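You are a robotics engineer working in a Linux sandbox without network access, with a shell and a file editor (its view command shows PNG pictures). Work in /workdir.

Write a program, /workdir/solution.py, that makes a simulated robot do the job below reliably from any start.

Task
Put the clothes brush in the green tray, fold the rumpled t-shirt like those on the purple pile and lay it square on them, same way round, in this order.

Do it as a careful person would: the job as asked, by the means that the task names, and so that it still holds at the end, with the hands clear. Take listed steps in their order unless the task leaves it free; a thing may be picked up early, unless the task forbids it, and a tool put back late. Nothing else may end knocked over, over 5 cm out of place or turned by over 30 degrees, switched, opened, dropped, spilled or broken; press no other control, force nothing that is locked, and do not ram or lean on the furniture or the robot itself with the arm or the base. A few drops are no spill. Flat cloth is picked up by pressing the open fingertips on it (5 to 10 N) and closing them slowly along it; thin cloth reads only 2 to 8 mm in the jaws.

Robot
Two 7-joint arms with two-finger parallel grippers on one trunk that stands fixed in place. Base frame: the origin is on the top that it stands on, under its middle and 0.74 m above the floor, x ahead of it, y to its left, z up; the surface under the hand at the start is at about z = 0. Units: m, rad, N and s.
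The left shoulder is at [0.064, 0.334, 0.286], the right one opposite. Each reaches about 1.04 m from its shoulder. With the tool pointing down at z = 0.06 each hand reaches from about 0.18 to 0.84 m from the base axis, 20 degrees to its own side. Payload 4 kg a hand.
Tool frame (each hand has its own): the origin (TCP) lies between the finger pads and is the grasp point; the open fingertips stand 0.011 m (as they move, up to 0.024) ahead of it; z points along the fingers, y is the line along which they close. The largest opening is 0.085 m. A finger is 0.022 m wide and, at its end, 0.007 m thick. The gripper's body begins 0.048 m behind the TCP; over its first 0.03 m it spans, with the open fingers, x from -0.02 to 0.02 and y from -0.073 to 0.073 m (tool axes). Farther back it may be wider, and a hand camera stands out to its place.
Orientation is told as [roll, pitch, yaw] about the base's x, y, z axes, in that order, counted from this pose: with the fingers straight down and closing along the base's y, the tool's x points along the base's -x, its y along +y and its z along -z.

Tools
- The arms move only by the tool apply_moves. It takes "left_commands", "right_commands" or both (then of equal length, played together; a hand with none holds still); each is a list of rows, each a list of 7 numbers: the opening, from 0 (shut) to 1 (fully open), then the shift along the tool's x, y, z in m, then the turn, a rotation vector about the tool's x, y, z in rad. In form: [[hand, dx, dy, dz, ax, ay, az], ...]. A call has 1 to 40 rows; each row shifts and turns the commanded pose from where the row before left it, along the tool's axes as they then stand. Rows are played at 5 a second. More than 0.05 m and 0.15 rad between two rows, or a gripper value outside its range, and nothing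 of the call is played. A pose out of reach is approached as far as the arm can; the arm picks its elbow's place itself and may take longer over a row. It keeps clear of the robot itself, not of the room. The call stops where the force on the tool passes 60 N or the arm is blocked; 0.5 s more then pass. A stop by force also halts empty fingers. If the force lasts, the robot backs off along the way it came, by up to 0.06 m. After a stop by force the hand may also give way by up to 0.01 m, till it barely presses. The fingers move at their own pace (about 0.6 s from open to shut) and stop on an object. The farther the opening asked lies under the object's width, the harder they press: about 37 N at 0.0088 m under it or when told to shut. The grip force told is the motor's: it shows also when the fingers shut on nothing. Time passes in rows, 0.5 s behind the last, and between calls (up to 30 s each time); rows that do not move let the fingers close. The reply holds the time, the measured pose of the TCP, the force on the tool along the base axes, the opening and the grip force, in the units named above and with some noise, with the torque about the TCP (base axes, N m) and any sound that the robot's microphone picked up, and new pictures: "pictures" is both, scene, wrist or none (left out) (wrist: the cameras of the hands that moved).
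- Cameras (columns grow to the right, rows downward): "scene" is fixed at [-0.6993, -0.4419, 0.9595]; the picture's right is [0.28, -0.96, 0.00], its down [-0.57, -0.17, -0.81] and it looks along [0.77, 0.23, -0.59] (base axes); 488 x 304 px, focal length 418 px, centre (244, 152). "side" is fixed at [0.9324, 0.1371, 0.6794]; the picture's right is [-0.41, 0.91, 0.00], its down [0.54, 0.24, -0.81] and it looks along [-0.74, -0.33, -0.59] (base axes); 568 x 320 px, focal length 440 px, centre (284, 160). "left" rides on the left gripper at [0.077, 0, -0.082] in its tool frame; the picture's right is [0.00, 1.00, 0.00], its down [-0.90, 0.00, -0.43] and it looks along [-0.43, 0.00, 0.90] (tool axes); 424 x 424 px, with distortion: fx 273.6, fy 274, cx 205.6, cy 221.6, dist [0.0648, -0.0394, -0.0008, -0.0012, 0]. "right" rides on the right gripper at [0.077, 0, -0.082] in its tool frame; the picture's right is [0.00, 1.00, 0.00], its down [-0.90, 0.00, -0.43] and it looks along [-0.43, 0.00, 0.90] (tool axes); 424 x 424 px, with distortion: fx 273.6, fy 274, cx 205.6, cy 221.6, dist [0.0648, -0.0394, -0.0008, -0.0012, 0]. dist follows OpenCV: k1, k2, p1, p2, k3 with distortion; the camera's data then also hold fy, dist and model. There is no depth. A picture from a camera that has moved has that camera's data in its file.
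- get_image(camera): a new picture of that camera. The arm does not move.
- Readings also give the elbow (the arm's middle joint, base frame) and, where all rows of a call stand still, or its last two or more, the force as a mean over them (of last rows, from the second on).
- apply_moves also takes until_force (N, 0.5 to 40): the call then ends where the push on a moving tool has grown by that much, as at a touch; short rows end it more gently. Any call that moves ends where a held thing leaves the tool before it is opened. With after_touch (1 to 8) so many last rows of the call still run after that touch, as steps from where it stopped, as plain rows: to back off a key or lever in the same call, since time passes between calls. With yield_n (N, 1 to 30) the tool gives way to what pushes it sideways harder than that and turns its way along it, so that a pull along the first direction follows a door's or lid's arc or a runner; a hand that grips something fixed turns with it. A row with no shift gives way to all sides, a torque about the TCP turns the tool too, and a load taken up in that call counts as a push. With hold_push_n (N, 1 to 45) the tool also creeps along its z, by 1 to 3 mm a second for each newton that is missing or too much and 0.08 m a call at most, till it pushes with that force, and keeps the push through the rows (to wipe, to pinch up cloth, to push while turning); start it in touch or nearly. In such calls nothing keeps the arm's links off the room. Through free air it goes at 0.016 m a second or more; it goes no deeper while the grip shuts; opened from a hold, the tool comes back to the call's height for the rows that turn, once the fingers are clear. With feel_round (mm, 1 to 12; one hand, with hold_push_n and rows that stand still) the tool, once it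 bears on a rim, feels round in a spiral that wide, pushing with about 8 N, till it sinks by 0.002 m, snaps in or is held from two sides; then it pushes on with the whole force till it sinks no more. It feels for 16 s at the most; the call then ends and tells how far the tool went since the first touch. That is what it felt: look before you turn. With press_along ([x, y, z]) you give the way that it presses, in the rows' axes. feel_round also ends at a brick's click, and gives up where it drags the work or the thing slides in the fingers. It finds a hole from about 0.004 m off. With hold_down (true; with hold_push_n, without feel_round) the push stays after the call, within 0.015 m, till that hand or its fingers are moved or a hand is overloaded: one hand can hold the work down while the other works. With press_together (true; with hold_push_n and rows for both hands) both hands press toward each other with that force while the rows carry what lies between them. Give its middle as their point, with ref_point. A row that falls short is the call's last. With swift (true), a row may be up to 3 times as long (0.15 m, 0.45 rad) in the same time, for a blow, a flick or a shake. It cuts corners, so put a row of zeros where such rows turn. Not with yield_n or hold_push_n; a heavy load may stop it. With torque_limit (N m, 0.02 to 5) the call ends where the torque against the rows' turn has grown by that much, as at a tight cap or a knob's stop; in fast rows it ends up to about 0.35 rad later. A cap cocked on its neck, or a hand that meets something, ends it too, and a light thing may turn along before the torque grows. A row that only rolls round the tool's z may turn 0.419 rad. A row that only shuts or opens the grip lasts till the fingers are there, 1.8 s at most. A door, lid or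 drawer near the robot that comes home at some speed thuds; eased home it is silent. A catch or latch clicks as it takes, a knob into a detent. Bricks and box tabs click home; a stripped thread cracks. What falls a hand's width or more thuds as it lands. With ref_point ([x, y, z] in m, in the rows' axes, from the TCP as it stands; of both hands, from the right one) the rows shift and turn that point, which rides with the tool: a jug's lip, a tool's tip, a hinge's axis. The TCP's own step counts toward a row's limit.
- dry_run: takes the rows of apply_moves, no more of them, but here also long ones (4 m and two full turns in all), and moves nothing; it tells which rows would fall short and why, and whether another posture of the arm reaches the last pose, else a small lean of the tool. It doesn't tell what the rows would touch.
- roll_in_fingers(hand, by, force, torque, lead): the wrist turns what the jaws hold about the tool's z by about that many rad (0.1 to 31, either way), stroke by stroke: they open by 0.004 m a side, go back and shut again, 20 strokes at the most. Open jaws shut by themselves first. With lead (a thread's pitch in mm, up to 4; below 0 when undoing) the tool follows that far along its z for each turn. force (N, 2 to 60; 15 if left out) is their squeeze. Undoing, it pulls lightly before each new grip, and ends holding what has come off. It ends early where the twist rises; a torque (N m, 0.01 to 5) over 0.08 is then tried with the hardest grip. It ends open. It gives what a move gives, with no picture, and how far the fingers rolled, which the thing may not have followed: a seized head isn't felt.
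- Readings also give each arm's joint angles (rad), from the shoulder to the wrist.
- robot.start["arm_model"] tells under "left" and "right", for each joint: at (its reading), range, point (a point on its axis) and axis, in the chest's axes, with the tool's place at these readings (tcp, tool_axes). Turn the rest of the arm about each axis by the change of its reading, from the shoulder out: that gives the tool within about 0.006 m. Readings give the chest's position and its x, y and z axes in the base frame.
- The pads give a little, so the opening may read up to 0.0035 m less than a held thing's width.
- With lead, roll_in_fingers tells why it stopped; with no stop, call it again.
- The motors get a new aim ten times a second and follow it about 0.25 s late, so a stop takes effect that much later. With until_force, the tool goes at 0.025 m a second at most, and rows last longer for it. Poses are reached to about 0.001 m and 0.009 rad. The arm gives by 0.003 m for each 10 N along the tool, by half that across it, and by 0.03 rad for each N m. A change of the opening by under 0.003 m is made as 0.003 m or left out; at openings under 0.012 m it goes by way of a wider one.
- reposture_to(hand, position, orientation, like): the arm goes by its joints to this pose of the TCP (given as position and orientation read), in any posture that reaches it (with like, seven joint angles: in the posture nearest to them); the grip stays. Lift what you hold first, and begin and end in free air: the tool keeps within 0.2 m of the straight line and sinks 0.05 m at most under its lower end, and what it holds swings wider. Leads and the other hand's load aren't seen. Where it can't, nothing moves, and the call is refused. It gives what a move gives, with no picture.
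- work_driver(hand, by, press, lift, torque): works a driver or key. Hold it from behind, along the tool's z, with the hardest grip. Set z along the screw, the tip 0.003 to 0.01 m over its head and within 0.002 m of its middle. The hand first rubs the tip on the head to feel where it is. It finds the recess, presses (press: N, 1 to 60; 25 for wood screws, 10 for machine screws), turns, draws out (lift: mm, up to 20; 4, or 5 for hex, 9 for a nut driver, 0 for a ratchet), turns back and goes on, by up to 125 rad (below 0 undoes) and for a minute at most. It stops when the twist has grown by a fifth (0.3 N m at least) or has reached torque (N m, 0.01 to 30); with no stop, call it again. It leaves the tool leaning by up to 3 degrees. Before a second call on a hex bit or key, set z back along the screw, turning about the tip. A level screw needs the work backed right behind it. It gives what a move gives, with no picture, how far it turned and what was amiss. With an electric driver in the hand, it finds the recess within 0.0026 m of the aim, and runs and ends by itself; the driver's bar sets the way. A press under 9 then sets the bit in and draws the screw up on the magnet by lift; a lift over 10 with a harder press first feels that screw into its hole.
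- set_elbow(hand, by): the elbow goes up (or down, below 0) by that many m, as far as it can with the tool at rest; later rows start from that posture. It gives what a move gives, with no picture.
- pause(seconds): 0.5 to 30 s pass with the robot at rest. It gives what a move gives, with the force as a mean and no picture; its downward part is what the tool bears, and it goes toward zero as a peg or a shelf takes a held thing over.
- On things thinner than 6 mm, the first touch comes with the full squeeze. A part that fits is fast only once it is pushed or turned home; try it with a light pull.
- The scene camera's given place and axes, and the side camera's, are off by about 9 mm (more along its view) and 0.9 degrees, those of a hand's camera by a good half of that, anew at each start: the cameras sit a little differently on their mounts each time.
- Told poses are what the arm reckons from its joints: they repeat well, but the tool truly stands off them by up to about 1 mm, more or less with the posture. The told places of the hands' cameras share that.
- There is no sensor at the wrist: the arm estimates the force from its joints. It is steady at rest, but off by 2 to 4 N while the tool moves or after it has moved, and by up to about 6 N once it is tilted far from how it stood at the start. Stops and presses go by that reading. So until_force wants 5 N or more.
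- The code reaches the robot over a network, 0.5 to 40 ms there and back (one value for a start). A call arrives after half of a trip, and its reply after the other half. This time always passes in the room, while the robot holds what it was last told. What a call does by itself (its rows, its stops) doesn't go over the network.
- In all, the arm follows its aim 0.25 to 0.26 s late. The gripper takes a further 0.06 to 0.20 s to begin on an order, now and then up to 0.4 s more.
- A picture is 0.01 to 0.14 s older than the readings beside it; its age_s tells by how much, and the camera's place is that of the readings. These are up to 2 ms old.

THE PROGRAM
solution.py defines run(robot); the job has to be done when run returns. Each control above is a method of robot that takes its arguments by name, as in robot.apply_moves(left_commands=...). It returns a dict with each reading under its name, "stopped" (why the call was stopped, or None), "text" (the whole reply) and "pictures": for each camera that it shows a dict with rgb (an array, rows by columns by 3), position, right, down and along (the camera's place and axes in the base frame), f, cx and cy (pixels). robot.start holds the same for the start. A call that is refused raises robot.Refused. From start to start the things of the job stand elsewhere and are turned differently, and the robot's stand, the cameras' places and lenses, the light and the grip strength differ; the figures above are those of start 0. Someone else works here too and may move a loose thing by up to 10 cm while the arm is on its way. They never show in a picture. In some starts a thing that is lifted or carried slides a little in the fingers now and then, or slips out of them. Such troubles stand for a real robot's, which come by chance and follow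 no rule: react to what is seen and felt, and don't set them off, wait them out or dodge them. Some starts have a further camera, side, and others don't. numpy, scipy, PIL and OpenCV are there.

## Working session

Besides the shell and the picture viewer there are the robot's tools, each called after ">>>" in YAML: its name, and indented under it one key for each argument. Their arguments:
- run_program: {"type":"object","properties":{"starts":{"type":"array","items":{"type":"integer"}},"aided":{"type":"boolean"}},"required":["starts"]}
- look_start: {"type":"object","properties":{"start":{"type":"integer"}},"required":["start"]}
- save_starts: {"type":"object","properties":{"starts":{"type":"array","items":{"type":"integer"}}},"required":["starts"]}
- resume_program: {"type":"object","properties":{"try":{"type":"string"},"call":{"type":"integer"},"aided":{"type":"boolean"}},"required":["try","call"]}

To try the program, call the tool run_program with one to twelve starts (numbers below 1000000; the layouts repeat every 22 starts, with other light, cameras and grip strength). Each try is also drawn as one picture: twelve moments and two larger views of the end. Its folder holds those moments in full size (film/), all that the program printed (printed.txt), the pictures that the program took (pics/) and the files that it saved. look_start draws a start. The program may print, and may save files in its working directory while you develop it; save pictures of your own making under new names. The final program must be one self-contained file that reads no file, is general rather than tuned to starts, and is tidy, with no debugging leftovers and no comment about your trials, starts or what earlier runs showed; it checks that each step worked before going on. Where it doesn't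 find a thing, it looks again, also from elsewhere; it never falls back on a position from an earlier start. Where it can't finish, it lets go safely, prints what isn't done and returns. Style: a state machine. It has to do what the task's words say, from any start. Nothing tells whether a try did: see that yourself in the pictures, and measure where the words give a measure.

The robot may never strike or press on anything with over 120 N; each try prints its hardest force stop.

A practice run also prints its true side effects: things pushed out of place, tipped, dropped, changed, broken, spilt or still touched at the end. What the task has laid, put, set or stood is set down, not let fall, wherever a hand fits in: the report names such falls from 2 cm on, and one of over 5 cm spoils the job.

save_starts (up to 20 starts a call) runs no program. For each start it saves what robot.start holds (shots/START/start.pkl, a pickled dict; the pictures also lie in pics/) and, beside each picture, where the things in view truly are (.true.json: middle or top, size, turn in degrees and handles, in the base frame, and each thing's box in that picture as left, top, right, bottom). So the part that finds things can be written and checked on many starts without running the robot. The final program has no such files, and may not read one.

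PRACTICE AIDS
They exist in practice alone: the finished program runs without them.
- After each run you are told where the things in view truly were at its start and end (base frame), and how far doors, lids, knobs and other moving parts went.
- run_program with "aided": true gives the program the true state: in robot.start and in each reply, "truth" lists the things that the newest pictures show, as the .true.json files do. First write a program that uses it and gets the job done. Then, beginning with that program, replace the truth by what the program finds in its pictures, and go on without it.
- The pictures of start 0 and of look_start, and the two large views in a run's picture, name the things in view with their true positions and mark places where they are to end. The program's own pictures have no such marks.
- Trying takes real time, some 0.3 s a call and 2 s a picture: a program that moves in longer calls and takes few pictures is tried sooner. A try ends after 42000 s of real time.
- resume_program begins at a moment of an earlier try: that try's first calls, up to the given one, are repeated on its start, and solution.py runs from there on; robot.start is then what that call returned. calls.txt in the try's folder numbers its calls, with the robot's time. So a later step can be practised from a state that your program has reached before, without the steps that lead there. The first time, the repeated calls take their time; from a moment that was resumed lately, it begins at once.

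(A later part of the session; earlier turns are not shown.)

```bash
cd /workdir && cat dev/src/45_paths.py dev/src/50_plans.py
```

```text
# ----------------------------------------------------------------------------- paths for pinching and carrying

TIP = 0.021  # the nearly shut fingertips stand so far ahead of the TCP
ON_CLOTH, HOVER = 0.002, 0.11  # heights of the fingertips
SWEEP = 0.03  # the opened fingers stroke so far on, to flatten the pleat that they held
UNFIT = 50.0
# The twists, and the tilts (splay + i pitch), from which the poses of a path are chosen.
NEAT_POSES = np.array([0, np.pi]), np.add.outer(np.arange(-8, 9) * 0.13, 1j * np.arange(-4, 5) * 0.2).ravel()
LOOSE_POSES = np.arange(20) * np.pi / 10, np.concatenate(
    [[0]] + [size * np.exp(2j * np.pi * np.arange(count) / count) for size, count in ((0.2, 6), (0.42, 8), (0.66, 8))])


@dataclass
class Plan:
    """Each hand's positions and axes: above its pinch, at it, and so on to the release, the sweep and above that."""
    cost: float = UNFIT
    paths: dict = None
    lands: np.ndarray = None  # points where it will lie

    def part(self, rows):
        return {hand: (positions[rows], axes[rows]) for hand, (positions, axes) in self.paths.items()}

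    def undone(self):
        """The way back from the pinch."""
        return replace(self, paths=self.part([0, 1, 0]))

    def widened(self, by):
        """The same plan with the hands so much farther apart."""
        shift = xyz(unit(flat(self.paths["left"][0] - self.paths["right"][0])) * by / 2, 0)
        return replace(self, paths={hand: (positions + SIDE[hand] * shift, axes)
                                    for hand, (positions, axes) in self.paths.items()})


def cheapest(plans):
    return min([Plan(), *plans], key=lambda plan: plan.cost)


class Ways:
    """The poses that a hand may have at each row of a track, and the best path through them.

    A row has the fingertips' x, y and z, and the angle along which the jaws should close. The tool may
    twist about the vertical, splay about the line of closing, and pitch about the pinched ridge.
    In `neat` work it only pitches, as the other two turns would wring the cloth.
    """

    def __init__(self, site, hand, track, neat):
        twist, tilt = (values.ravel() for values in np.meshgrid(*(NEAT_POSES if neat else LOOSE_POSES)))
        yaw = track[:, 3:] + np.pi / 2 + twist
        tilt = tilt + (not neat) * easy_lean(hand, flat(track), track[:, 2] + TIP)[:, None] / np.exp(1j * yaw)
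        skewed = np.abs(tilt[1].imag) > 0.15
        tilt[1] = tilt[1].real  # both fingertips have to meet the table
        splay = tilt.real
        self.axes = turn_about(2, yaw) @ turn_about(0, tilt.imag) @ tool_axes(0.0, splay + 0j)
        self.positions = track[:, None, :3] - TIP / 2 * self.axes[..., 2]
        self.positions[..., 2] += (TIP * np.cos(splay) + FINGER_WIDTH * np.abs(np.sin(splay))) / 2
        self.positions[[0, -1]] -= xyz(HOVER * flat(self.axes[[0, -1], ..., 2]), 0)  # it comes and goes lengthwise
        joints, strain = posture(hand, self.positions, self.axes)
        self.balls = np.float32(body(hand, joints, Arms.ELBOW_SLACK))
        gap = site.gap(self.balls)
        weight = np.full((len(track), 1), 1.5 / len(track))
        weight[[1, -3]] = [[1], [0.5]]
        self.cost = (weight * (np.sin(twist) ** 2 + 0.7 * strain + 0.5 * np.abs(tilt) ** 2)
                     + 0.3 * ramp(gap, 0.02, 0.003) + UNFIT * ((strain > 1.3) | (gap < 0)))
        self.cost[1] += 1.5 * splay[1] ** 2 + UNFIT * (np.abs(splay[1]) > 0.95) + neat * UNFIT * skewed
        joints = np.float32(joints)
        squares = (joints ** 2).sum(-1)
        moves = squares[:-1, :, None] + squares[1:, None] - 2 * joints[:-1] @ joints[1:].transpose(0, 2, 1)
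        wringing = (np.abs(np.angle(np.exp(1j * (twist[:, None] - twist))))
                    + (1 if neat else 0.2) * np.abs(splay[:-1, :, None] - splay[1:, None]))
        wringing[[0, -1]] *= 0.1
        self.moves = np.float32(0.25 * moves + UNFIT * (moves > 3) + (20 if neat else 0.8) * wringing)
        self.choose(0 * self.cost)

    def choose(self, extra):
        """Find the cheapest path, with these further costs of the poses."""
        total, came = self.cost[0] + extra[0], []
        for moves, cost in zip(self.moves, (self.cost + extra)[1:]):
            totals = np.float32(total[:, None]) + moves
            came.append(totals.argmin(0))
            total = totals.min(0) + cost
        picks = [total.argmin()]
        for origins in came[::-1]:
            picks.insert(0, origins[picks[0]])
        self.picks = np.arange(len(picks)), np.array(picks)
        self.total = total.min() - extra[self.picks].sum()


def make_plan(site, tracks, neat, cost=0.0, sweep=SWEEP):
    """Paths along {hand: track}, from pinch to release, that keep the arms clear of everything."""
    ways, heading = {}, unit(sum(flat(track[-1] - track[-2]) for track in tracks.values()))
    for hand, track in tracks.items():
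        swept, above = track[-1] + [*xyz(sweep * heading, 0.004), 0], np.array([0, 0, HOVER, 0])
        ways[hand] = Ways(site, hand, np.vstack([track[0] + above, track, swept, swept + above]), neat)
        if ways[hand].total >= UNFIT:
            return Plan()

    def arm(hand):
        if hand in ways:
            return ways[hand].balls[ways[hand].picks]
        return body(hand, RESTS[hand], Arms.ELBOW_SLACK)[None]

    def nearness(gap):
        return 0.15 * ramp(gap, 0.04, 0.015) + 2 * ramp(gap, 0.018, 0.008)

    for care in (0.1, 0.4, 1.0):
        for hand, way in ways.items():
            gap = gap_between(way.balls, arm(OTHER[hand])[:, None])
            extra = nearness(gap)
            extra[[0, -1]] += 0.3 * ramp(gap[[0, -1]], 0.09, 0.03)
            way.choose(care * extra)
    gap = gap_between(arm("left"), arm("right"))
    cost += sum(way.total for way in ways.values()) + nearness(gap).sum() + UNFIT * (gap.min() < 0.008)
    return Plan(cost, {hand: (way.positions[way.picks], way.axes[way.picks]) for hand, way in ways.items()})


# ----------------------------------------------------------------------------- planning the folds

# The shirt lies face up. Each fold is made by pinching up its crease, so that the flap hangs, and by setting the
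# crease down again with the flap beneath. The first side fold also takes the shirt to where it can be stacked
# from, and the cross fold is set down on the pile.
LAY_HEIGHT = 0.012  # of the fingertips, where they let go
TUCK = [(0.155, 0.14), (0.004, LAY_HEIGHT)]  # how a crease is set down: distance behind its place, and height
TAUT = 0.008  # a crease is stretched by so much
CHEST, CHEST_SPAN = 0.224, 0.1  # from the collar to the cross fold, and between the two pinches on it
OVERHANG = 0.03  # the folded shirt first hangs so far over the pile's edge, and is then drawn up
HARDEST_FOLD = 20.0  # a plan that costs more is not worth trying


def plan_second_fold(site, foot, yoke, side):
    """Fold a side under where the shirt lies."""
    up = unit(yoke - foot)
    outward = side * up / 1j
    inward, height, taut = through([(0, ON_CLOTH, 0)] + [(*key, TAUT / 2) for key in TUCK], [4, 4]).T
    tracks = [np.column_stack([xyz(point - inward * outward + taut * away, height), np.angle(outward) + 0 * height])
              for point, away in ((foot, -up), (yoke, up))]
    return cheapest(make_plan(site, dict(zip(hands, tracks)), neat=True) for hands in (HANDS, HANDS[::-1]))


def plan_stack(site, start, up, height=0.001):
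    """Lift the strip by its cross fold, carry it to the pile's collar end, and draw it on to the pile."""
    pile, hang = site.pile, CHEST - 0.02
    end = pile.centre - pile.along * (PILE_LENGTH / 2 - 0.03)  # the cross fold rolls out when it is let go
    top, brink, low = PILE_HEIGHT + hang + 0.03, PILE_HEIGHT + hang - OVERHANG, PILE_HEIGHT + 0.022
    keys = [(start, height), (start, 0.7 * hang), (start, top), (end + (hang + 0.035) * pile.along, top),
            (end + (hang + 0.035) * pile.along, brink + 0.005), (end + (hang - 0.02) * pile.along, brink),
            (end + 0.015 * pile.along, low + 0.006), (end, low)]
    plans = []
    for way in (1, -1):
        first, last = np.angle(way * up), np.angle(way * pile.along)
        early = np.clip(last - first, -0.55, 0.55)
        angles = [first, first + early / 2, first + early] + [last] * 5
        x, y, height, angle = through([(point.real, point.imag, z, turn) for (point, z), turn in zip(keys, angles)],
                                      [2, 2, 6, 1, 1, 4, 1]).T
        across = 0.5j * CHEST_SPAN * np.exp(1j * angle)
        plans.append(make_plan(site, {hand: np.column_stack([xyz(x + 1j * y + SIDE[hand] * across, height), angle])
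                                      for hand in HANDS}, neat=True, sweep=0))
    return cheapest(plans)


# ----------------------------------------------------------------------------- planning where to lay the shirt

DRAG = 0.055  # cloth that is laid down is pulled this much farther, to smooth it
LIFT_ROWS = 5


def crowding(left, right):
    """The cost of the arms' nearness, with the hands above these points."""
    apart = np.minimum(off_segment(left, BASE["right"], right), off_segment(right, BASE["left"], left))
    crossed = ((cross(left - BASE["left"], BASE["right"] - BASE["left"])
                * cross(left - BASE["left"], right - BASE["left"]) < 0)
               & (cross(right - BASE["right"], BASE["left"] - BASE["right"])
                  * cross(right - BASE["right"], left - BASE["right"]) < 0))
    return ramp(apart, 0.22, 0.135) + 9 * crossed


def elbowing(left, right):
    """The same for points so near each other that the tools have to lean apart."""
    middle = (left + right) / 2
    natural = unit(unit(BASE["left"] - middle) - unit(BASE["right"] - middle))
    reach = np.maximum(np.abs(left - BASE["left"]), np.abs(right - BASE["right"]))
    return ramp(reach, 0.6, 0.76) + ramp(dot(natural, unit(left - right)), 0.25, -0.15)


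def two_hands(site, left, right, nearness=crowding):
    """A rough cost of the hands working at these points of the table."""
    return at(site.ease["left"], left) + at(site.ease["right"], right) + nearness(left, right)


def any_two_hands(site, *stops, nearness=crowding):
    """The same for pairs of points in turn, whichever hand takes which."""
    return np.min([np.max([two_hands(site, *pair[::way], nearness) for pair in stops], 0) for way in (1, -1)], 0)


def stretching(left, right):
    """A rough cost of the hands reaching a crease, along which alone their tools can lean."""
    offsets = np.array([left - BASE["left"], right - BASE["right"]]) / unit(left - right)
    return ramp(np.hypot(offsets.imag, np.maximum(np.abs(offsets.real) - 0.27, 0)), 0.66, 0.69).sum(0)


def aloft(site, hand, point):
    """A rough cost of a hand being high above a point."""
    reach = np.abs(point - BASE[hand])
    return (ramp(reach, 0.78, 0.93) + ramp(reach, 0.24, 0.15) + ramp(off_segment(0, BASE[hand], point), 0.2, 0.12)
            + ramp(off_segment(BASE[OTHER[hand]], BASE[hand], point), 0.26, 0.16) + ramp(at(site.tall, point), 0.08, 0.05))


def finishing_cost(site, spread, side):
    """A rough cost of folding this side and stacking a shirt whose own points `spread` takes to the table."""
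    crease, pile = np.array([hold_point("foot", side), hold_point("yoke", side)]), site.pile
    pair = np.array([0.5, -0.5]) * CHEST_SPAN
    at_pile = np.array([max(elbowing(*(pile.centre + pile.along * (end + 1j * way * pair))) for end in (-0.09, 0.14))
                        for way in (1, -1)])
    return (any_two_hands(site, spread(crease), spread(crease - side * TUCK[0][0]))
            + np.min([two_hands(site, *spread(1j * (NECK.imag - CHEST) - way * pair), elbowing) + extra
                      for way, extra in zip((1, -1), at_pile - at_pile.min())], 0))


class Lays:
    """The places where cloth that hangs from the hands could be laid, and what they cost.

    `shape` has points of the laid cloth: x from the right hand to the left one, y behind the hands.
    Cloth that is `folding` hangs from a crease.
    """

    def __init__(self, site, hands, span, shape, folding=False):
        self.site, self.span, self.shape, self.folding = site, span, shape, folding
        self.length = shape.imag.max()
        self.rear = self.length + DRAG + 0.03  # so far behind its place the cloth is let down
        self.end, self.back, side = (values.ravel() for values in np.meshgrid(
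            GRID[::4, ::4][site.room[::4, ::4] > 0.02], np.exp(1j * np.arange(40) * np.pi / 20), (1, -1)[:len(hands)]))
        self.line = self.back / (1j * side)
        self.cost = 0.6 * sum(at(site.ease[hand], self.place(SIDE[hand] * span / 2)) for hand in hands)
        self.keep(self.cost < 3)
        stops = {hand: self.place(SIDE[hand] * span / 2 + 1j * np.linspace(0, self.rear, 7)) for hand in hands}
        for hand in hands:
            skimmed = self.place(SIDE[hand] * span / 2 + 1j * np.linspace(0.015 - SWEEP, DRAG + 0.04, 5))
            self.cost += 0.6 * aloft(site, hand, stops[hand][1:]).max(0) + ramp(at(site.room, skimmed).min(0), 0.05, 0.02)
        if len(hands) == 2:
            self.cost += 0.6 * crowding(**stops)[[0, -1]].sum(0)
        self.keep(self.cost < 4)
        for room, shift, weight, most in ((site.room, 0, 1.0, 0.03), (site.clear, 1j * (DRAG + 0.015), 0.5, 0.07)):
            room = at(room, self.place(shape + shift))
            cramped = ramp(room, 0.035, 0.0)
            self.cost += weight * (0.5 * cramped.max(0) + 3 * cramped.mean(0))
            self.keep(room.min(0) > -most)
        self.keep(np.argsort(self.cost)[:30000 if folding else 8000])

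    def keep(self, which):
        self.end, self.back, self.line, self.cost = (values[which] for values in
                                                     (self.end, self.back, self.line, self.cost))

    def place(self, points):
        """Where each lay takes these points of the shape."""
        return self.end + np.multiply.outer(np.real(points), self.line) + np.multiply.outer(np.imag(points), self.back)

    def unlike(self, k):
        """How far each lay is from this one."""
        return np.abs(self.end - self.end[k]) + 0.15 * (np.abs(self.back - self.back[k]) + np.abs(self.line - self.line[k]))

    def tracks(self, k, grips, middle):
        """Lift the cloth until it hangs, carry it over, and pull it down along the table."""
        points, low = [grip.point for grip in grips.values()], min(grip.height for grip in grips.values())
        centre, first_line = np.mean(points), points[0] - points[-1]
        start, finish = np.angle(first_line / 1j), np.angle(self.line[k] / 1j)
        top = self.length + 0.07
        # The way down: distance behind the place, height, and the rows that lead there.
        descent = [(self.rear, top, 7), (self.rear - 0.01, self.length + 0.02, 1)]
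        if self.folding:
            span = abs(first_line) + TAUT
            descent += [(DRAG + 0.175, 0.16, 2), (*TUCK[0], 2), (*TUCK[1], 4)]
        else:
            span = self.span
            descent += [(DRAG + 0.09, 0.09, 4), (DRAG + 0.035, 0.035, 2), (0.035, 0.03, 2), (0.015, LAY_HEIGHT, 1)]
        keys = [(centre, low, start, abs(first_line), 1), ((centre + middle) / 2, top + low, start, span, 0)]
        keys += [(self.end[k] + behind * self.back[k], height, finish, span, 0) for behind, height, _ in descent]
        x, y, height, angle, width, twisted = through([(point.real, point.imag, *rest) for point, *rest in keys],
                                                      [LIFT_ROWS] + [rows for _, _, rows in descent]).T
        tracks = {}
        for hand, grip in grips.items():
            point = x + 1j * y + SIDE[hand] * 0.5j * width * np.exp(1j * angle)
            closing = angle if len(grips) == 2 else np.unwrap(np.angle(point - BASE[hand]))
            twist = np.angle((grip.closing / np.exp(1j * closing[0])) ** 2) / 2
            tracks[hand] = np.column_stack([xyz(point, height), closing + twist * (twisted if len(grips) == 2 else 1)])
        return tracks

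    def plan(self, grips, middle, outlook, tries=6):
        """The best plan from these grips, counting the cost of the work to come after each lay."""
        cost, best = self.cost + outlook, Plan()
        for hand, grip in grips.items():
            over = self.place(SIDE[hand] * self.span / 2 + 1j * self.rear)
            cost += 0.3 * aloft(self.site, hand, np.linspace((grip.point + middle) / 2, over, 6)[1:-1]).max(0)
        for _ in range(tries):
            if not len(cost) or cost.min() + 1 > best.cost:
                break
            k = cost.argmin()
            plan = make_plan(self.site, self.tracks(k, grips, middle), self.folding, cost[k])
            best = cheapest([best, replace(plan, lands=self.place(self.shape)[:, k])])
            cost[self.unlike(k) < (0.01 if self.folding else 0.12)] = np.inf
        return best


def plan_draw_out(site, middle, grips):
    """Lift the shirt by one of these grips and lay it out as a strip."""
    strip = spaced(np.array([0, 0.08 + 0.2j, 0.06 + 0.38j, 0.52j, -0.06 + 0.38j, -0.08 + 0.2j]), 24)
    best = Plan()
    for hand in HANDS:
        lays = Lays(site, [hand], 0.0, strip)
        outlook = np.mean([any_two_hands(site, lays.place(np.array([0.02j, end]))) for end in (0.42j, 0.5j)], 0)
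        for grip in sorted(grips, key=lambda grip: grip.doubt):
            if aloft(site, hand, grip.point) < 4 and grip.doubt + 1 < best.cost:
                best = cheapest([best, lays.plan({hand: grip}, middle, outlook + grip.doubt, tries=3)])
    return best


def plan_open_strip(site, cloth, ends):
    """Lift a strip by both ends, so that it unrolls, and lay it out."""
    sail = spaced(np.array([0.25, 0.2 + 0.18j, 0.08 + 0.3j, -0.08 + 0.3j, -0.2 + 0.18j, -0.25]), 30)
    lays = Lays(site, HANDS, abs(ends[0].point - ends[1].point) + 0.03, np.append(sail, 0.55 * sail + 0.05j))
    outlook = np.mean([np.minimum(*(extra + any_two_hands(site, lays.place(sided(np.array([end, 0.07 + 0.27j]), side)))
                                    for end, extra in ((0.24, 0), (-0.24, 1)))) for side in (1, -1)], 0)
    return cheapest(lays.plan(dict(zip(HANDS, grips)), cloth.middle, outlook) for grips in (ends, ends[::-1])
                    if two_hands(site, grips[0].point, grips[1].point) < 9)


# The ways to hang the shirt: the left and the right hand's hold, and the chance that it then lies flat.
HANGS = {((left, side), (right, side if left != right else -side)): chance for side in (1, -1)
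         for left, right, chance in (("hem", "hem", 0.7), ("hem", "sleeve", 0.4), ("sleeve", "hem", 0.4),
                                     ("shoulder", "shoulder", 0.2), ("sleeve", "sleeve", 0))}
# The ways to hang it for the first side fold.
FOLDS = [((left, side), (right, side)) for side in (1, -1) for left, right in (("foot", "yoke"), ("yoke", "foot"))]


class Strategy:
    """Looks several lays ahead, to get the shirt flat and face up, and then to where it can be stacked from."""

    ONE_MORE, HOPELESS, REHEARSALS = 3.0, 40.0, 12

    def __init__(self, site):
        self.site, self.lays, self.again, self.outlook = site, {}, {}, {}
        for fold in FOLDS:
            self.outlook[fold] = self.rehearse(fold)
        best = {fold: self.lowest(fold) for fold in FOLDS}
        retake, finish = {}, {}
        for hang in HANGS:
            spread = self.spreader(hang)
            holds = {other: spread(np.array([hold_point(*hold) for hold in other])) for other in (*HANGS, *FOLDS)}
            retake[hang] = {other: two_hands(site, *holds[other]) for other in HANGS}
            finish[hang] = 99 * self.face_down(spread) + np.min(
                [two_hands(site, *holds[fold]) + stretching(*holds[fold]) + best[fold] for fold in FOLDS], 0)
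            best[hang] = self.HOPELESS
        for _ in range(12):
            for hang, chance in HANGS.items():
                again = self.ONE_MORE + np.min([retake[hang][other] + best[other] for other in HANGS], 0)
                self.again[hang], self.outlook[hang] = again, again + chance * np.minimum(finish[hang] - again, 0)
                best[hang] = self.lowest(hang)

    @staticmethod
    def kind(hang):
        return hang[0][0], hang[1][0]

    @staticmethod
    def face_down(spread):
        middle, across, up = spread(MIDDLE + np.array([0, 0.01, 0.01j]))
        return cross(across - middle, up - middle) < 0

    def lowest(self, hang):
        return (self.lays[self.kind(hang)].cost + self.outlook[hang]).min(initial=self.HOPELESS)

    def spreader(self, hang):
        """The function that takes points of the face-up shirt to where each lay of this hang puts them."""
        left, right = (hold_point(*hold) for hold in hang)

        def hanging(own):
            point = (own - (left + right) / 2) / unit(left - right)
            return point.real + 1j * np.abs(point.imag)

        if self.kind(hang) not in self.lays:
            outline = spaced(OUTLINE, 36)
            shape = hanging(np.concatenate([OUTLINE, outline, MIDDLE + 0.55 * (outline[::2] - MIDDLE),
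                                            np.linspace(left, right, 6)]))
            if hang[0][0] == hang[1][0]:
                shape = np.clip(shape.real, -0.195, 0.195) + 1j * shape.imag  # loose sleeves need little room
            self.lays[self.kind(hang)] = Lays(self.site, HANDS, abs(left - right), shape, hang in FOLDS)
        return lambda own: self.lays[self.kind(hang)].place(hanging(own))

    def rehearse(self, fold):
        """Plan what follows the most promising lays of a first fold; return its cost, which is UNFIT for the rest."""
        spread, side = self.spreader(fold), -fold[0][1]
        lays = self.lays[self.kind(fold)]
        foot, yoke, chest, collar = spread(np.array([hold_point("foot", side), hold_point("yoke", side),
                                                     1j * (NECK.imag - CHEST), THROAT]))
        estimate = lays.cost + finishing_cost(self.site, spread, side) + 99 * self.face_down(spread)
        outlook = np.full(len(estimate), UNFIT)
        for _ in range(self.REHEARSALS):
            if estimate.min(initial=UNFIT) > self.HOPELESS / 2 or (outlook < 3).sum() >= 4:
                break
            k = estimate.argmin()
            cost = plan_stack(self.site, chest[k], unit(collar[k] - chest[k])).cost
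            if cost < HARDEST_FOLD:
                outlook[k] = 0.6 * (cost + plan_second_fold(self.site, foot[k], yoke[k], side).cost)
            estimate += 4 * min(outlook[k] / 6, 2) * np.exp(-(lays.unlike(k) / 0.12) ** 2) + 99 * (lays.unlike(k) < 0.05)
        return outlook

    def avoid(self, lie):
        """Note that no fold can be made where the shirt now lies."""
        ends = np.array([0, THROAT])
        for hang in HANGS:
            apart = np.abs(self.spreader(hang)(ends) - lie.spread(ends)[:, None]).max(0)
            self.outlook[hang] = self.outlook[hang] + 2 * self.ONE_MORE * np.exp(-(apart / 0.07) ** 2)

    def plan_first_fold(self, cloth, ready):
        """Of the {side: lie} that are ready, the side to fold first, and its plan."""
        options = []
        for fold in FOLDS:
            side = fold[0][1]
            if side in ready:
                grips = [cloth.crease_grips(ready[side], side)[name] for name, _ in fold]
                if two_hands(self.site, grips[0].point, grips[1].point) < 12:
                    lays = self.lays[self.kind(fold)]
                    options.append((side, lays.plan(dict(zip(HANDS, grips)), cloth.middle, self.outlook[fold], tries=4)))
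        return min(options, key=lambda option: option[1].cost, default=(0, Plan()))

    def plan_hang(self, cloth, lie, recent):
        """The next hang and its plan; hangs like the `recent` ones are the less likely to help."""
        face, options, best = cloth.face(lie), [], (None, Plan())
        for hang in HANGS:
            grips = cloth.hold_grip(lie, *hang), cloth.hold_grip(lie, *hang[::-1])
            if all(grips) and abs(grips[0].point - grips[1].point) > 0.08:
                mirrored = tuple((name, -side) for name, side in hang)
                opens = lie.falls_open(*(hold_point(*hold) for hold in hang))
                after = self.outlook if opens else self.again
                outlook = (((1 + face) * after[hang] + (1 - face) * after[mirrored]) / 2 + 2 * (not opens)
                           + 0.8 * sum(set(self.kind(hang)) == set(self.kind(other)) for other in recent)
                           + 0.5 * two_hands(self.site, grips[0].point, grips[1].point)
                           + grips[0].doubt + grips[1].doubt)
                lays = self.lays[self.kind(hang)]
                options.append(((lays.cost + outlook).min(initial=UNFIT), hang, lays, grips, outlook))
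        for estimate, hang, lays, grips, outlook in sorted(options, key=lambda option: option[0]):
            if estimate + 1 < best[1].cost:
                plan = lays.plan(dict(zip(HANDS, grips)), cloth.middle, outlook)
                best = (hang, plan) if plan.cost < best[1].cost else best
        return best
```

```bash
cd /workdir && cat dev/src/48_brush.py dev/src/60_job.py
```

```text
# ----------------------------------------------------------------------------- planning for the brush

def brush_poses(hand, point, height, yaw, tilt):
    """Poses for a grip on the level brush, and above it: their strain, and the arm's body."""
    axes = tool_axes(yaw, tilt * np.exp(1j * yaw))
    joints, strain = posture(hand, xyz(point, np.array([height, 0.24])), axes[..., None, :, :])
    return axes, strain.max(-1), body(hand, joints)


def plan_into_tray(site, hand, tilt):
    """The cost and the tool's axes for setting the brush down in the tray."""
    askew = np.array([0, 0, 0.2, 0.2, -0.2, -0.2])
    axes, strain, balls = brush_poses(hand, site.tray.centre, BRUSH_HEIGHT,
                                      np.angle(site.tray.along) + askew + np.pi * np.arange(6), tilt)
    cost = strain + 2 * np.abs(askew) + ramp(gap_between(balls[..., 4:, :], MAST_BALLS).min(-1), 0.05, 0.01)
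    cost += UNFIT * (strain > 1.3)
    return cost.min(), axes[cost.argmin()]


def plan_brush(site, brush, height):
    """The hand, tilt and tool axes for taking the brush, such that it can go on into the tray."""
    options = []
    for hand in HANDS:
        for tilt in np.arange(-6, 7) * 0.1:
            axes, strain, balls = brush_poses(hand, brush.centre, height,
                                              np.angle(brush.along) + np.array([0, np.pi]), tilt)
            cost = strain + tilt ** 2 + ramp(site.gap(balls[..., :-2, :]).min(-1), 0.02, 0.003) + UNFIT * (strain > 1.3)
            options.append((cost.min() + min(plan_into_tray(site, hand, tilt)[0], 20), hand, tilt, axes[cost.argmin()]))
    cost, *choice = min(options, key=lambda option: option[0])
    if cost >= UNFIT:
        raise Setback("the brush is out of reach")
    return choice


# ----------------------------------------------------------------------------- the job

class Job:
    """The state machine. Each state is a method that does its step and returns the next state."""

    STEPS = "put the brush in the green tray", "fold the t-shirt", "lay it on the pile"
    MAX_SETBACKS, MAX_PINCHES = 20, 60

    def __init__(self, robot):
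        self.site = Site()
        self.arms = Arms(robot, self.site)
        self.eyes = Eyes(robot, self.arms)
        self.to_do = list(self.STEPS)
        self.fallback = self.survey
        self.surveys = self.setbacks = self.pinches = 0
        self.brush = self.brush_hand = self.brush_tilt = None
        self.expected = None  # points where the shirt should be
        self.held_at = []  # where the hands last let go of it
        self.cloth = self.lie = self.ready = self.strip = self.strategy = self.pile_print = None
        self.hangs, self.first_side, self.first_folds, self.shallow_pinches, self.over_pile = [], 0, 0, 0, False

    def run(self):
        state = self.survey
        while state and self.setbacks <= self.MAX_SETBACKS and self.pinches <= self.MAX_PINCHES:
            try:
                state = state()
            except (Setback, ValueError, IndexError) as setback:  # the last two: an outline that can't be measured
                print(f"{state.__name__}: {setback}")
                self.setbacks += 1
                self.let_go()
                state = self.fallback
        self.let_go()
        try:
            self.arms.travel({})
        except Setback as setback:
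            print(f"The arms stay where they are: {setback}")
        print("Not done: " + "; ".join(self.to_do) if self.to_do else "Done.")

    # ------------------------------------------------------------------------- finding things

    def survey(self):
        """Look all round, and find the table and the things on it."""
        self.fallback = self.survey
        views = self.eyes.survey((0.3, 0.37, 0.25)[self.surveys % 3])
        self.surveys += 1
        self.site.chart(views)
        within = self.site.within()
        pile, tray = pick_out_pile(views, within), find_tray(views, within)
        if pile is None or tray is None:
            raise Setback("the pile or the tray was not found")
        self.site.arrange(pile, tray)
        shirt, _ = self.shirt_in(views)
        self.expected, self.strategy = GRID[self.site.room > 0 if shirt is None else shirt], None
        if len(self.to_do) < 3:
            return self.inspect
        self.brush = (find_brush(views, pile.mask(0.06), PILE_HEIGHT + BRUSH_HEIGHT)
                      or find_brush(views, self.site.within(-0.01), BRUSH_HEIGHT))
        if self.brush is None:
            raise Setback("the brush was not found")
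        return self.take_brush

    def follow_moves(self, view):
        """Note it if this view shows the pile or the tray in a new place."""
        pile, tray = self.site.pile, self.site.tray
        labels = view.from_above(PILE_HEIGHT)
        if np.mean(labels[pile.mask(-0.015)] == TABLE) > 0.15 and np.mean(labels[pile.mask(0.03)] == UNSEEN) < 0.2:
            moved, misfit = find_pile([view], pile.centre)
            pile = moved if misfit < 0.009 else pile
        tray = find_tray([view], self.site.within()) or tray
        if abs(pile.centre - self.site.pile.centre) + abs(tray.centre - self.site.tray.centre) > 0.012:
            self.site.arrange(pile, tray)
            self.strategy = None

    def shirt_in(self, views):
        """The shirt's silhouette in these views (or None), and the labels that it was cut from."""
        labels = np.zeros(GRID.shape, np.uint8)
        for view in views:
            seen = np.where(view.shadow(self.site.pile, PILE_HEIGHT), UNSEEN, view.from_above(0.004))
            labels = np.where(labels == UNSEEN, seen, labels)
        found = patches(solid((labels == PURPLE) & self.site.within(0.012)), 0.012)
        return (found[0] if found else None), labels

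    def see_shirt(self):
        """Look until the whole shirt has been seen."""
        views, wanted = [], self.expected
        never_seen = self.site.room < 0.012
        for _ in range(3):
            views.append(self.eyes.look(wanted, unlike=views))
            self.follow_moves(views[-1])
            shirt, labels = self.shirt_in(views)
            blind = (labels == UNSEEN) & ~never_seen & (True if shirt is None else outside(shirt) < 0.012)
            if area(blind) < 2e-4:
                break
            wanted = GRID[blind]
        if shirt is None:
            self.fallback, self.over_pile = self.take_off if self.over_pile else self.survey, False
            raise Setback("the shirt was not found")
        self.over_pile = False
        self.cloth = Cloth(shirt, (outside(shirt) < -0.012) & np.isin(labels, (TABLE, ELSE)), labels == UNSEEN)
        self.expected = self.cloth.points
        return self.cloth

    def check_beneath(self, hand, mask, kinds, height, around):
        """Before going down: make sure that a thing is still where it was, and nothing else has come."""
        labels = self.eyes.view(hand).from_above(height)
        near, distance = (np.abs(GRID - around) < 0.09) & (labels != UNSEEN), outside(mask)
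        inside, beside = near & (distance < -0.008), near & (distance > 0.02) & (self.site.room > 0.03)
        if np.isin(labels[inside], (TABLE, FLOOR)).sum() > 0.4 * inside.sum() + 10 \
                or np.isin(labels[beside], kinds).sum() > 0.25 * beside.sum() + 20:
            raise Setback("something has been moved")

    # ------------------------------------------------------------------------- the brush

    def see_brush(self):
        """The brush from close by, and the height of its back."""
        views = []
        for height in (0.46, 0.66):
            views.insert(0, self.eyes.look(self.brush.corners(0.03 * height / 0.2), height, unlike=views))
            self.follow_moves(views[0])
            for top in (PILE_HEIGHT + BRUSH_HEIGHT, BRUSH_HEIGHT):
                within = self.site.within(-0.01) if top == BRUSH_HEIGHT else self.site.pile.mask(0.1)
                brush = find_brush(views, within, top)
                if brush and (top == BRUSH_HEIGHT or at(self.site.pile.mask(), brush.centre)):
                    self.brush = brush
                    return brush, top
        self.fallback = self.survey
        raise Setback("the brush was not found")

    def brush_in_tray(self):
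        return at(self.site.tray.mask(-0.002), self.brush.corners(-0.004)).all()

    def aim_at_brush(self, hand, top):
        """From just above it: the sideways shift that centres the fingers on the brush."""
        brush, seen = self.brush, self.eyes.view(hand).from_above(top)
        wood = np.isin(seen, WOODEN) & brush.mask(0.02)
        if area(wood) > 5e-4:
            shift = 1j * brush.along * np.median(cross(brush.along, GRID[wood] - brush.centre))
            if wood[replace(brush, centre=brush.centre + shift).mask(-0.006) & (seen != UNSEEN)].mean() > 0.7:
                return shift
        raise Setback("the brush has been moved")

    def take_brush(self):
        self.fallback = self.take_brush
        brush, top = self.see_brush()
        if self.brush_in_tray():
            return self.check_brush
        height = top - 0.009
        hand, self.brush_tilt, axes = plan_brush(self.site, brush, height)
        self.brush_hand = hand
        self.arms.travel({hand: (xyz(brush.centre, height + 0.1), axes)}, 0.072)
        self.arms.follow(self.arms.straight({hand: xyz(self.aim_at_brush(hand, top), -0.06)}, 0.03))
        self.arms.play(self.arms.straight({hand: [0, 0, -0.04]}, 0.02), until_force=8)
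        self.arms.set_fingers([hand], 0.022)
        self.arms.follow(self.arms.straight({hand: [0, 0, 0.24 - height]}))
        if not 0.028 < self.arms.width(hand) < 0.052:
            raise Setback("the brush is not in the fingers")
        return self.place_brush

    def place_brush(self):
        hand = self.brush_hand
        for _ in range(3):
            tray = self.site.tray
            cost, axes = plan_into_tray(self.site, hand, self.brush_tilt)
            if cost >= UNFIT:
                raise Setback("the tray is out of reach")
            self.arms.travel({hand: (xyz(tray.centre, 0.24), axes)})
            self.brush = replace(self.brush, centre=tray.centre)
            self.arms.follow(self.arms.straight({hand: [0, 0, -0.1]}))
            labels = self.eyes.view(hand).from_above(TRAY_HEIGHT / 2)
            if area((labels == GREEN) & ~tray.mask(0.018) & tray.mask(0.15)) < 5e-4 \
                    and area((labels == TABLE) & tray.mask(-0.018)) < 5e-4:
                break
            self.arms.rise([hand], 0.24)
            self.follow_moves(self.eyes.look(tray.corners(0.1)))
        else:
            raise Setback("the tray was not found under the brush")
        self.arms.follow(self.arms.straight({hand: [0, 0, -0.08]}, 0.025))
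        self.arms.play(self.arms.straight({hand: [0, 0, -0.038]}, 0.02), until_force=5)
        self.arms.set_fingers([hand], 0.062)
        self.arms.rise([hand])
        return self.check_brush

    def check_brush(self):
        self.see_brush()
        if not self.brush_in_tray():
            raise Setback("the brush is not in the tray")
        return self.inspect

    # ------------------------------------------------------------------------- handling cloth

    def pinch(self, plan, thick=False, opening=0.04):
        """Go to a plan's first points, press the fingertips on the cloth there, and close them."""
        if plan.cost >= UNFIT:
            raise Setback("the shirt cannot be reached for this step")
        arms, low = self.arms, plan.part(1)
        self.pinches += 1
        arms.travel(plan.part(0), opening)
        for hand, (position, _) in low.items():
            if position[2] < PILE_HEIGHT:
                self.check_beneath(hand, self.cloth.mask, (PURPLE, GREEN), 0.015 if thick else 0.005, flat(position))
        last = 0.04 if thick else 0.03
        arms.trace({hand: ([position + [0, 0, last]], [axes]) for hand, (position, axes) in low.items()}, 0.035)
        if thick:
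            arms.play(arms.straight(dict.fromkeys(low, [0, 0, -last]), rows=2), until_force=8)
        else:
            arms.follow({hand: (position + np.outer([0.016, 0.007, 0], [0, 0, 1]), [axes] * 3)
                         for hand, (position, axes) in low.items()})
        arms.follow(arms.straight(dict.fromkeys(low, [0, 0, 0.002]), rows=5),
                    dict.fromkeys(low, np.linspace(opening, 0, 6)[1:]))
        self.check_grip(low)

    def check_grip(self, hands):
        if not all(self.arms.holds(hand) for hand in hands):
            raise Setback("the cloth is not in the fingers")

    def carry(self, paths, step):
        self.arms.trace(paths, step)
        self.check_grip(paths)

    def release(self, plan):
        """Let go, stroke the pinched pleat out forwards, and take the hands away."""
        arms, hands = self.arms, list(plan.paths)
        self.held_at = [flat(arms.pose[hand][0]) for hand in hands]
        arms.set_fingers(hands, 0.024)
        arms.trace(plan.part(slice(-2, -1)), 0.016)
        arms.trace({hand: ([positions[-2] + [0, 0, 0.04], positions[-1]], axes[-2:])
                    for hand, (positions, axes) in plan.paths.items()}, 0.045)

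    def lay(self, plan, thick=False, stretch=0.0):
        """Hang the shirt up and lay it out; two hands first pull it taut, by `stretch` at most."""
        arms, top = self.arms, LIFT_ROWS + 1
        self.pinch(plan, thick)
        self.expected = plan.lands
        if len(plan.paths) == 2:
            slack = (0.045 + stretch / 2) * np.clip((np.arange(len(plan.paths["left"][0])) - 1) / LIFT_ROWS, 0, 1)
            self.carry(plan.widened(-slack).part(slice(2, top + 1)), 0.07)
            line = flat(plan.paths["left"][0][top] - plan.paths["right"][0][top])
            pull = xyz(unit(line) * (0.045 + stretch) / 2, 0)
            arms.play(arms.straight({"left": pull, "right": -pull}, 0.01), until_force=5)
            self.check_grip(HANDS)
            plan = plan.widened(abs(flat(arms.pose["left"][0] - arms.pose["right"][0])) - abs(line) - 0.008)
        else:
            self.carry(plan.part(slice(2, top + 1)), 0.08)
        self.carry(plan.part(slice(top, -2)), 0.055)
        self.release(plan)

    def let_go(self):
        """Set down what the hands hold on a free part of the table, open them and lift them clear."""
        arms = self.arms
        for attempt in (self.carry_aside, self.set_down, lambda: arms.set_fingers(HANDS, 0.06),
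                        lambda: arms.rise(HANDS, 0.2)):
            try:
                attempt()
            except Setback as setback:
                print(f"letting go: {setback}")

    def carry_aside(self):
        """If a hand is up with a load, take it to where the table is free."""
        arms = self.arms
        loaded = [hand for hand in HANDS if arms.holds(hand) and arms.pose[hand][0][2] > 0.095]
        if not loaded:
            return
        hand = min(loaded, key=lambda hand: abs(abs(flat(arms.pose[hand][0]) - BASE[hand]) - 0.45))
        arms.set_fingers([OTHER[hand]], 0.06)
        position, axes = arms.pose[hand]
        cost = self.site.ease[hand] + ramp(self.site.room, 0.2, 0.1) + np.abs(GRID - flat(position))
        place = GRID.ravel()[cost.argmin()]
        turned = turn_about(2, np.angle((place - BASE[hand]) / (flat(position) - BASE[hand]))) @ axes
        arms.travel({hand: (xyz(place, 0.3), turned)})
        self.expected, self.held_at = Box(place, 1, 0.3, 0.3).corners(), []
        if len(self.to_do) == 3:
            self.brush = replace(self.brush, centre=place)

    def set_down(self):
        arms = self.arms
        heights = {hand: arms.pose[hand][0][2] for hand in HANDS if arms.holds(hand)}
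        if heights and min(heights.values()) > 0.04:
            arms.play(arms.straight(dict.fromkeys(heights, [0, 0, min(0.14 - min(heights.values()), 0)]), 0.03))
            arms.play(arms.straight({hand: [0, 0, 0.027 - arms.pose[hand][0][2]] for hand in heights}), until_force=6)

    # ------------------------------------------------------------------------- spreading the shirt

    def inspect(self):
        """See how the shirt lies, and choose what to do with it."""
        self.fallback = self.inspect
        self.to_do = list(self.STEPS[1:])
        cloth = self.see_shirt()
        self.ready = {side: lie for side in (1, -1) if (lie := cloth.ready_side(side))}
        return self.fold_first if self.ready and self.first_folds < 3 else self.make_out

    def make_out(self):
        """Find the shirt's parts in its silhouette, if they can be told."""
        cloth, self.first_folds = self.cloth, 0
        plain, misfit = fit_lie(cloth.mask, creased=False)
        self.lie = cloth.trunk_lie(MIDDLE, plain.spread(MIDDLE), plain.turn)
        if misfit < 0.024 and cloth.is_flat(self.lie, 1) and cloth.is_flat(self.lie, -1):
            return self.spread
        creased, creased_misfit = fit_lie(cloth.mask, creased=True)
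        self.lie, misfit = (creased, creased_misfit) if creased_misfit < 0.8 * misfit else (plain, misfit)
        if misfit < 0.016:
            return self.spread
        self.lie = None
        return self.open_strip if len(self.held_at) == 1 else self.draw_out

    def planner(self):
        self.strategy = self.strategy or Strategy(self.site)
        return self.strategy

    def draw_out(self):
        """Lift the shirt by the corner farthest from where it was last held, and lay it out long."""
        cloth, held = self.cloth, self.held_at or [self.cloth.middle]
        far = {tip: off_segment(tip, held[0], held[-1]) for tip in cloth.tips()}
        grips = [replace(cloth.tip_grip(tip), doubt=30 * (max(far.values()) - far[tip])) for tip in far]
        plan = plan_draw_out(self.site, cloth.middle, grips)
        if plan.cost >= UNFIT:
            inner = GRID[outside(cloth.mask) < -0.012]
            ease = np.min([at(self.site.ease[hand], inner) for hand in HANDS], 0)
            plan = plan_draw_out(self.site, cloth.middle, [Grip(inner[ease.argmin()], 1)])
        self.lay(plan, thick=True)
        return self.inspect

    def open_strip(self):
        """Take a strip by both its ends, so that it unrolls."""
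        tips = self.cloth.tips()
        ends = max(((a, b) for a in tips for b in tips), key=lambda pair: abs(pair[0] - pair[1]))
        if abs(ends[0] - ends[1]) < NECK.imag:
            return self.draw_out
        plan = plan_open_strip(self.site, self.cloth, [self.cloth.tip_grip(tip) for tip in ends])
        if plan.cost >= UNFIT:
            return self.draw_out
        self.lay(plan, stretch=0.07)
        return self.inspect

    def spread(self):
        """Take the shirt by two known parts, and lay it out flat, in the end face up."""
        hang, plan = self.planner().plan_hang(self.cloth, self.lie, self.hangs[-3:])
        if plan.cost >= UNFIT:
            return self.draw_out
        self.hangs.append(hang)
        self.lay(plan, stretch=0.015)
        return self.inspect

    # ------------------------------------------------------------------------- folding

    def start_over(self, reason):
        print(f"Spreading the shirt again: {reason}")
        self.held_at = []
        return self.inspect

    def fold_first(self):
        """Hang the shirt from one side's crease, and lay it with that side beneath where it can be stacked from."""
        self.first_side, plan = self.planner().plan_first_fold(self.cloth, self.ready)
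        if plan.cost >= 1.5 * HARDEST_FOLD:
            if len(self.ready) == 2:
                self.strategy.avoid(self.ready[1])
            return self.make_out
        self.first_folds += 1
        self.pinch(plan)
        self.expected = plan.lands
        self.carry(plan.part(slice(2, -7)), 0.045)
        self.carry(plan.part(slice(-7, -2)), 0.03)
        self.release(plan)
        return self.check_first

    def check_first(self):
        self.fallback = self.check_first
        cloth = self.see_shirt()
        self.lie = cloth.ready_side(-self.first_side)
        if not self.lie or not cloth.is_folded(self.lie, self.first_side):
            return self.start_over("the first side fold is off")
        return self.fold_second

    def fold_second(self):
        """Fold the other side under, where the shirt lies."""
        grips = self.cloth.crease_grips(self.lie, -self.first_side, last=True)
        plan = plan_second_fold(self.site, grips["foot"].point, grips["yoke"].point, -self.first_side)
        if plan.cost >= UNFIT:
            return self.start_over("the second side cannot be reached")
        self.pinch(plan)
        self.carry(plan.part(slice(2, -2)), 0.03)
        self.release(plan)
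        self.shallow_pinches = 0
        return self.check_strip

    def check_strip(self):
        self.fallback = self.check_strip
        self.strip = self.see_shirt().neat_strip(1j * self.lie.turn)
        return self.stack if self.strip else self.start_over("the side folds are off")

    # ------------------------------------------------------------------------- stacking

    def see_pile(self):
        views = []
        for height in (0.5, 0.6):
            views.insert(0, self.eyes.look(self.site.pile.corners(0.03), height, unlike=views))
            pile, misfit = find_pile(views, self.site.pile.centre)
            self.pile_print = print_on(pile, merged(views, PILE_HEIGHT))
            if misfit < 0.007 and self.pile_print is not None:
                aside = cross(pile.along, self.pile_print - pile.centre) - EMBLEM_ASIDE  # side faces mislead the outline
                self.site.arrange(replace(pile, centre=pile.centre + 1j * pile.along * aside), self.site.tray)
                return
        self.fallback = self.survey
        raise Setback("the pile was not found")

    def stack(self):
        """Lift the strip by its cross fold, and lay it on the pile."""
        self.see_pile()
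        strip = self.strip
        plan = plan_stack(self.site, strip.centre + strip.along * (strip.length / 2 - CHEST), strip.along,
                          0.001 - 0.001 * self.shallow_pinches)
        if plan.cost >= UNFIT:
            return self.start_over("the folded shirt cannot be reached")
        self.pinch(plan, opening=0.052 + 0.004 * self.shallow_pinches)
        if min(map(self.arms.width, HANDS)) < 0.0042 and self.shallow_pinches < 2:
            self.shallow_pinches += 1
            self.release(plan.undone())
            return self.check_strip
        self.over_pile = True
        self.carry(plan.part(slice(2, -2)), 0.035)
        self.release(plan)
        self.to_do = list(self.STEPS[2:])
        return self.check_stack

    def check_stack(self):
        """Nothing may stick out beyond the pile, and the print has to be where the pile's was."""
        self.fallback, pile = self.check_stack, self.site.pile
        labels = self.eyes.look(pile.corners(0.03), 0.5).from_above(PILE_HEIGHT + 0.012)
        stack = patches(solid(labels == PURPLE) | pile.mask(), 0)[0]
        emblem = print_on(pile, labels)
        bounds = replace(pile, width=pile.width + 0.01).mask(0.022)
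        width = np.ptp(np.quantile(cross(pile.along, GRID[stack]), [0.001, 0.999]))
        if (stack & ~bounds).sum() > 5 or width > PILE_WIDTH + 0.028 or emblem is None \
                or abs(emblem - self.pile_print) > 0.035:
            return self.take_off
        self.to_do = []
        return None

    def take_off(self):
        """Lift the shirt off the pile by its middle, to fold it again."""
        print("The shirt does not lie neatly on the pile.")
        self.fallback, pile = self.inspect, self.site.pile
        grips = [Grip(pile.centre - 0.03 * pile.along, pile.along * turn, PILE_HEIGHT + 0.004) for turn in (1, 1j)]
        self.over_pile, self.expected = True, GRID[self.site.room > 0.1]
        self.lay(plan_draw_out(self.site, pile.centre, grips), thick=True)
        return self.inspect


def run(robot):
    Job(robot).run()
```

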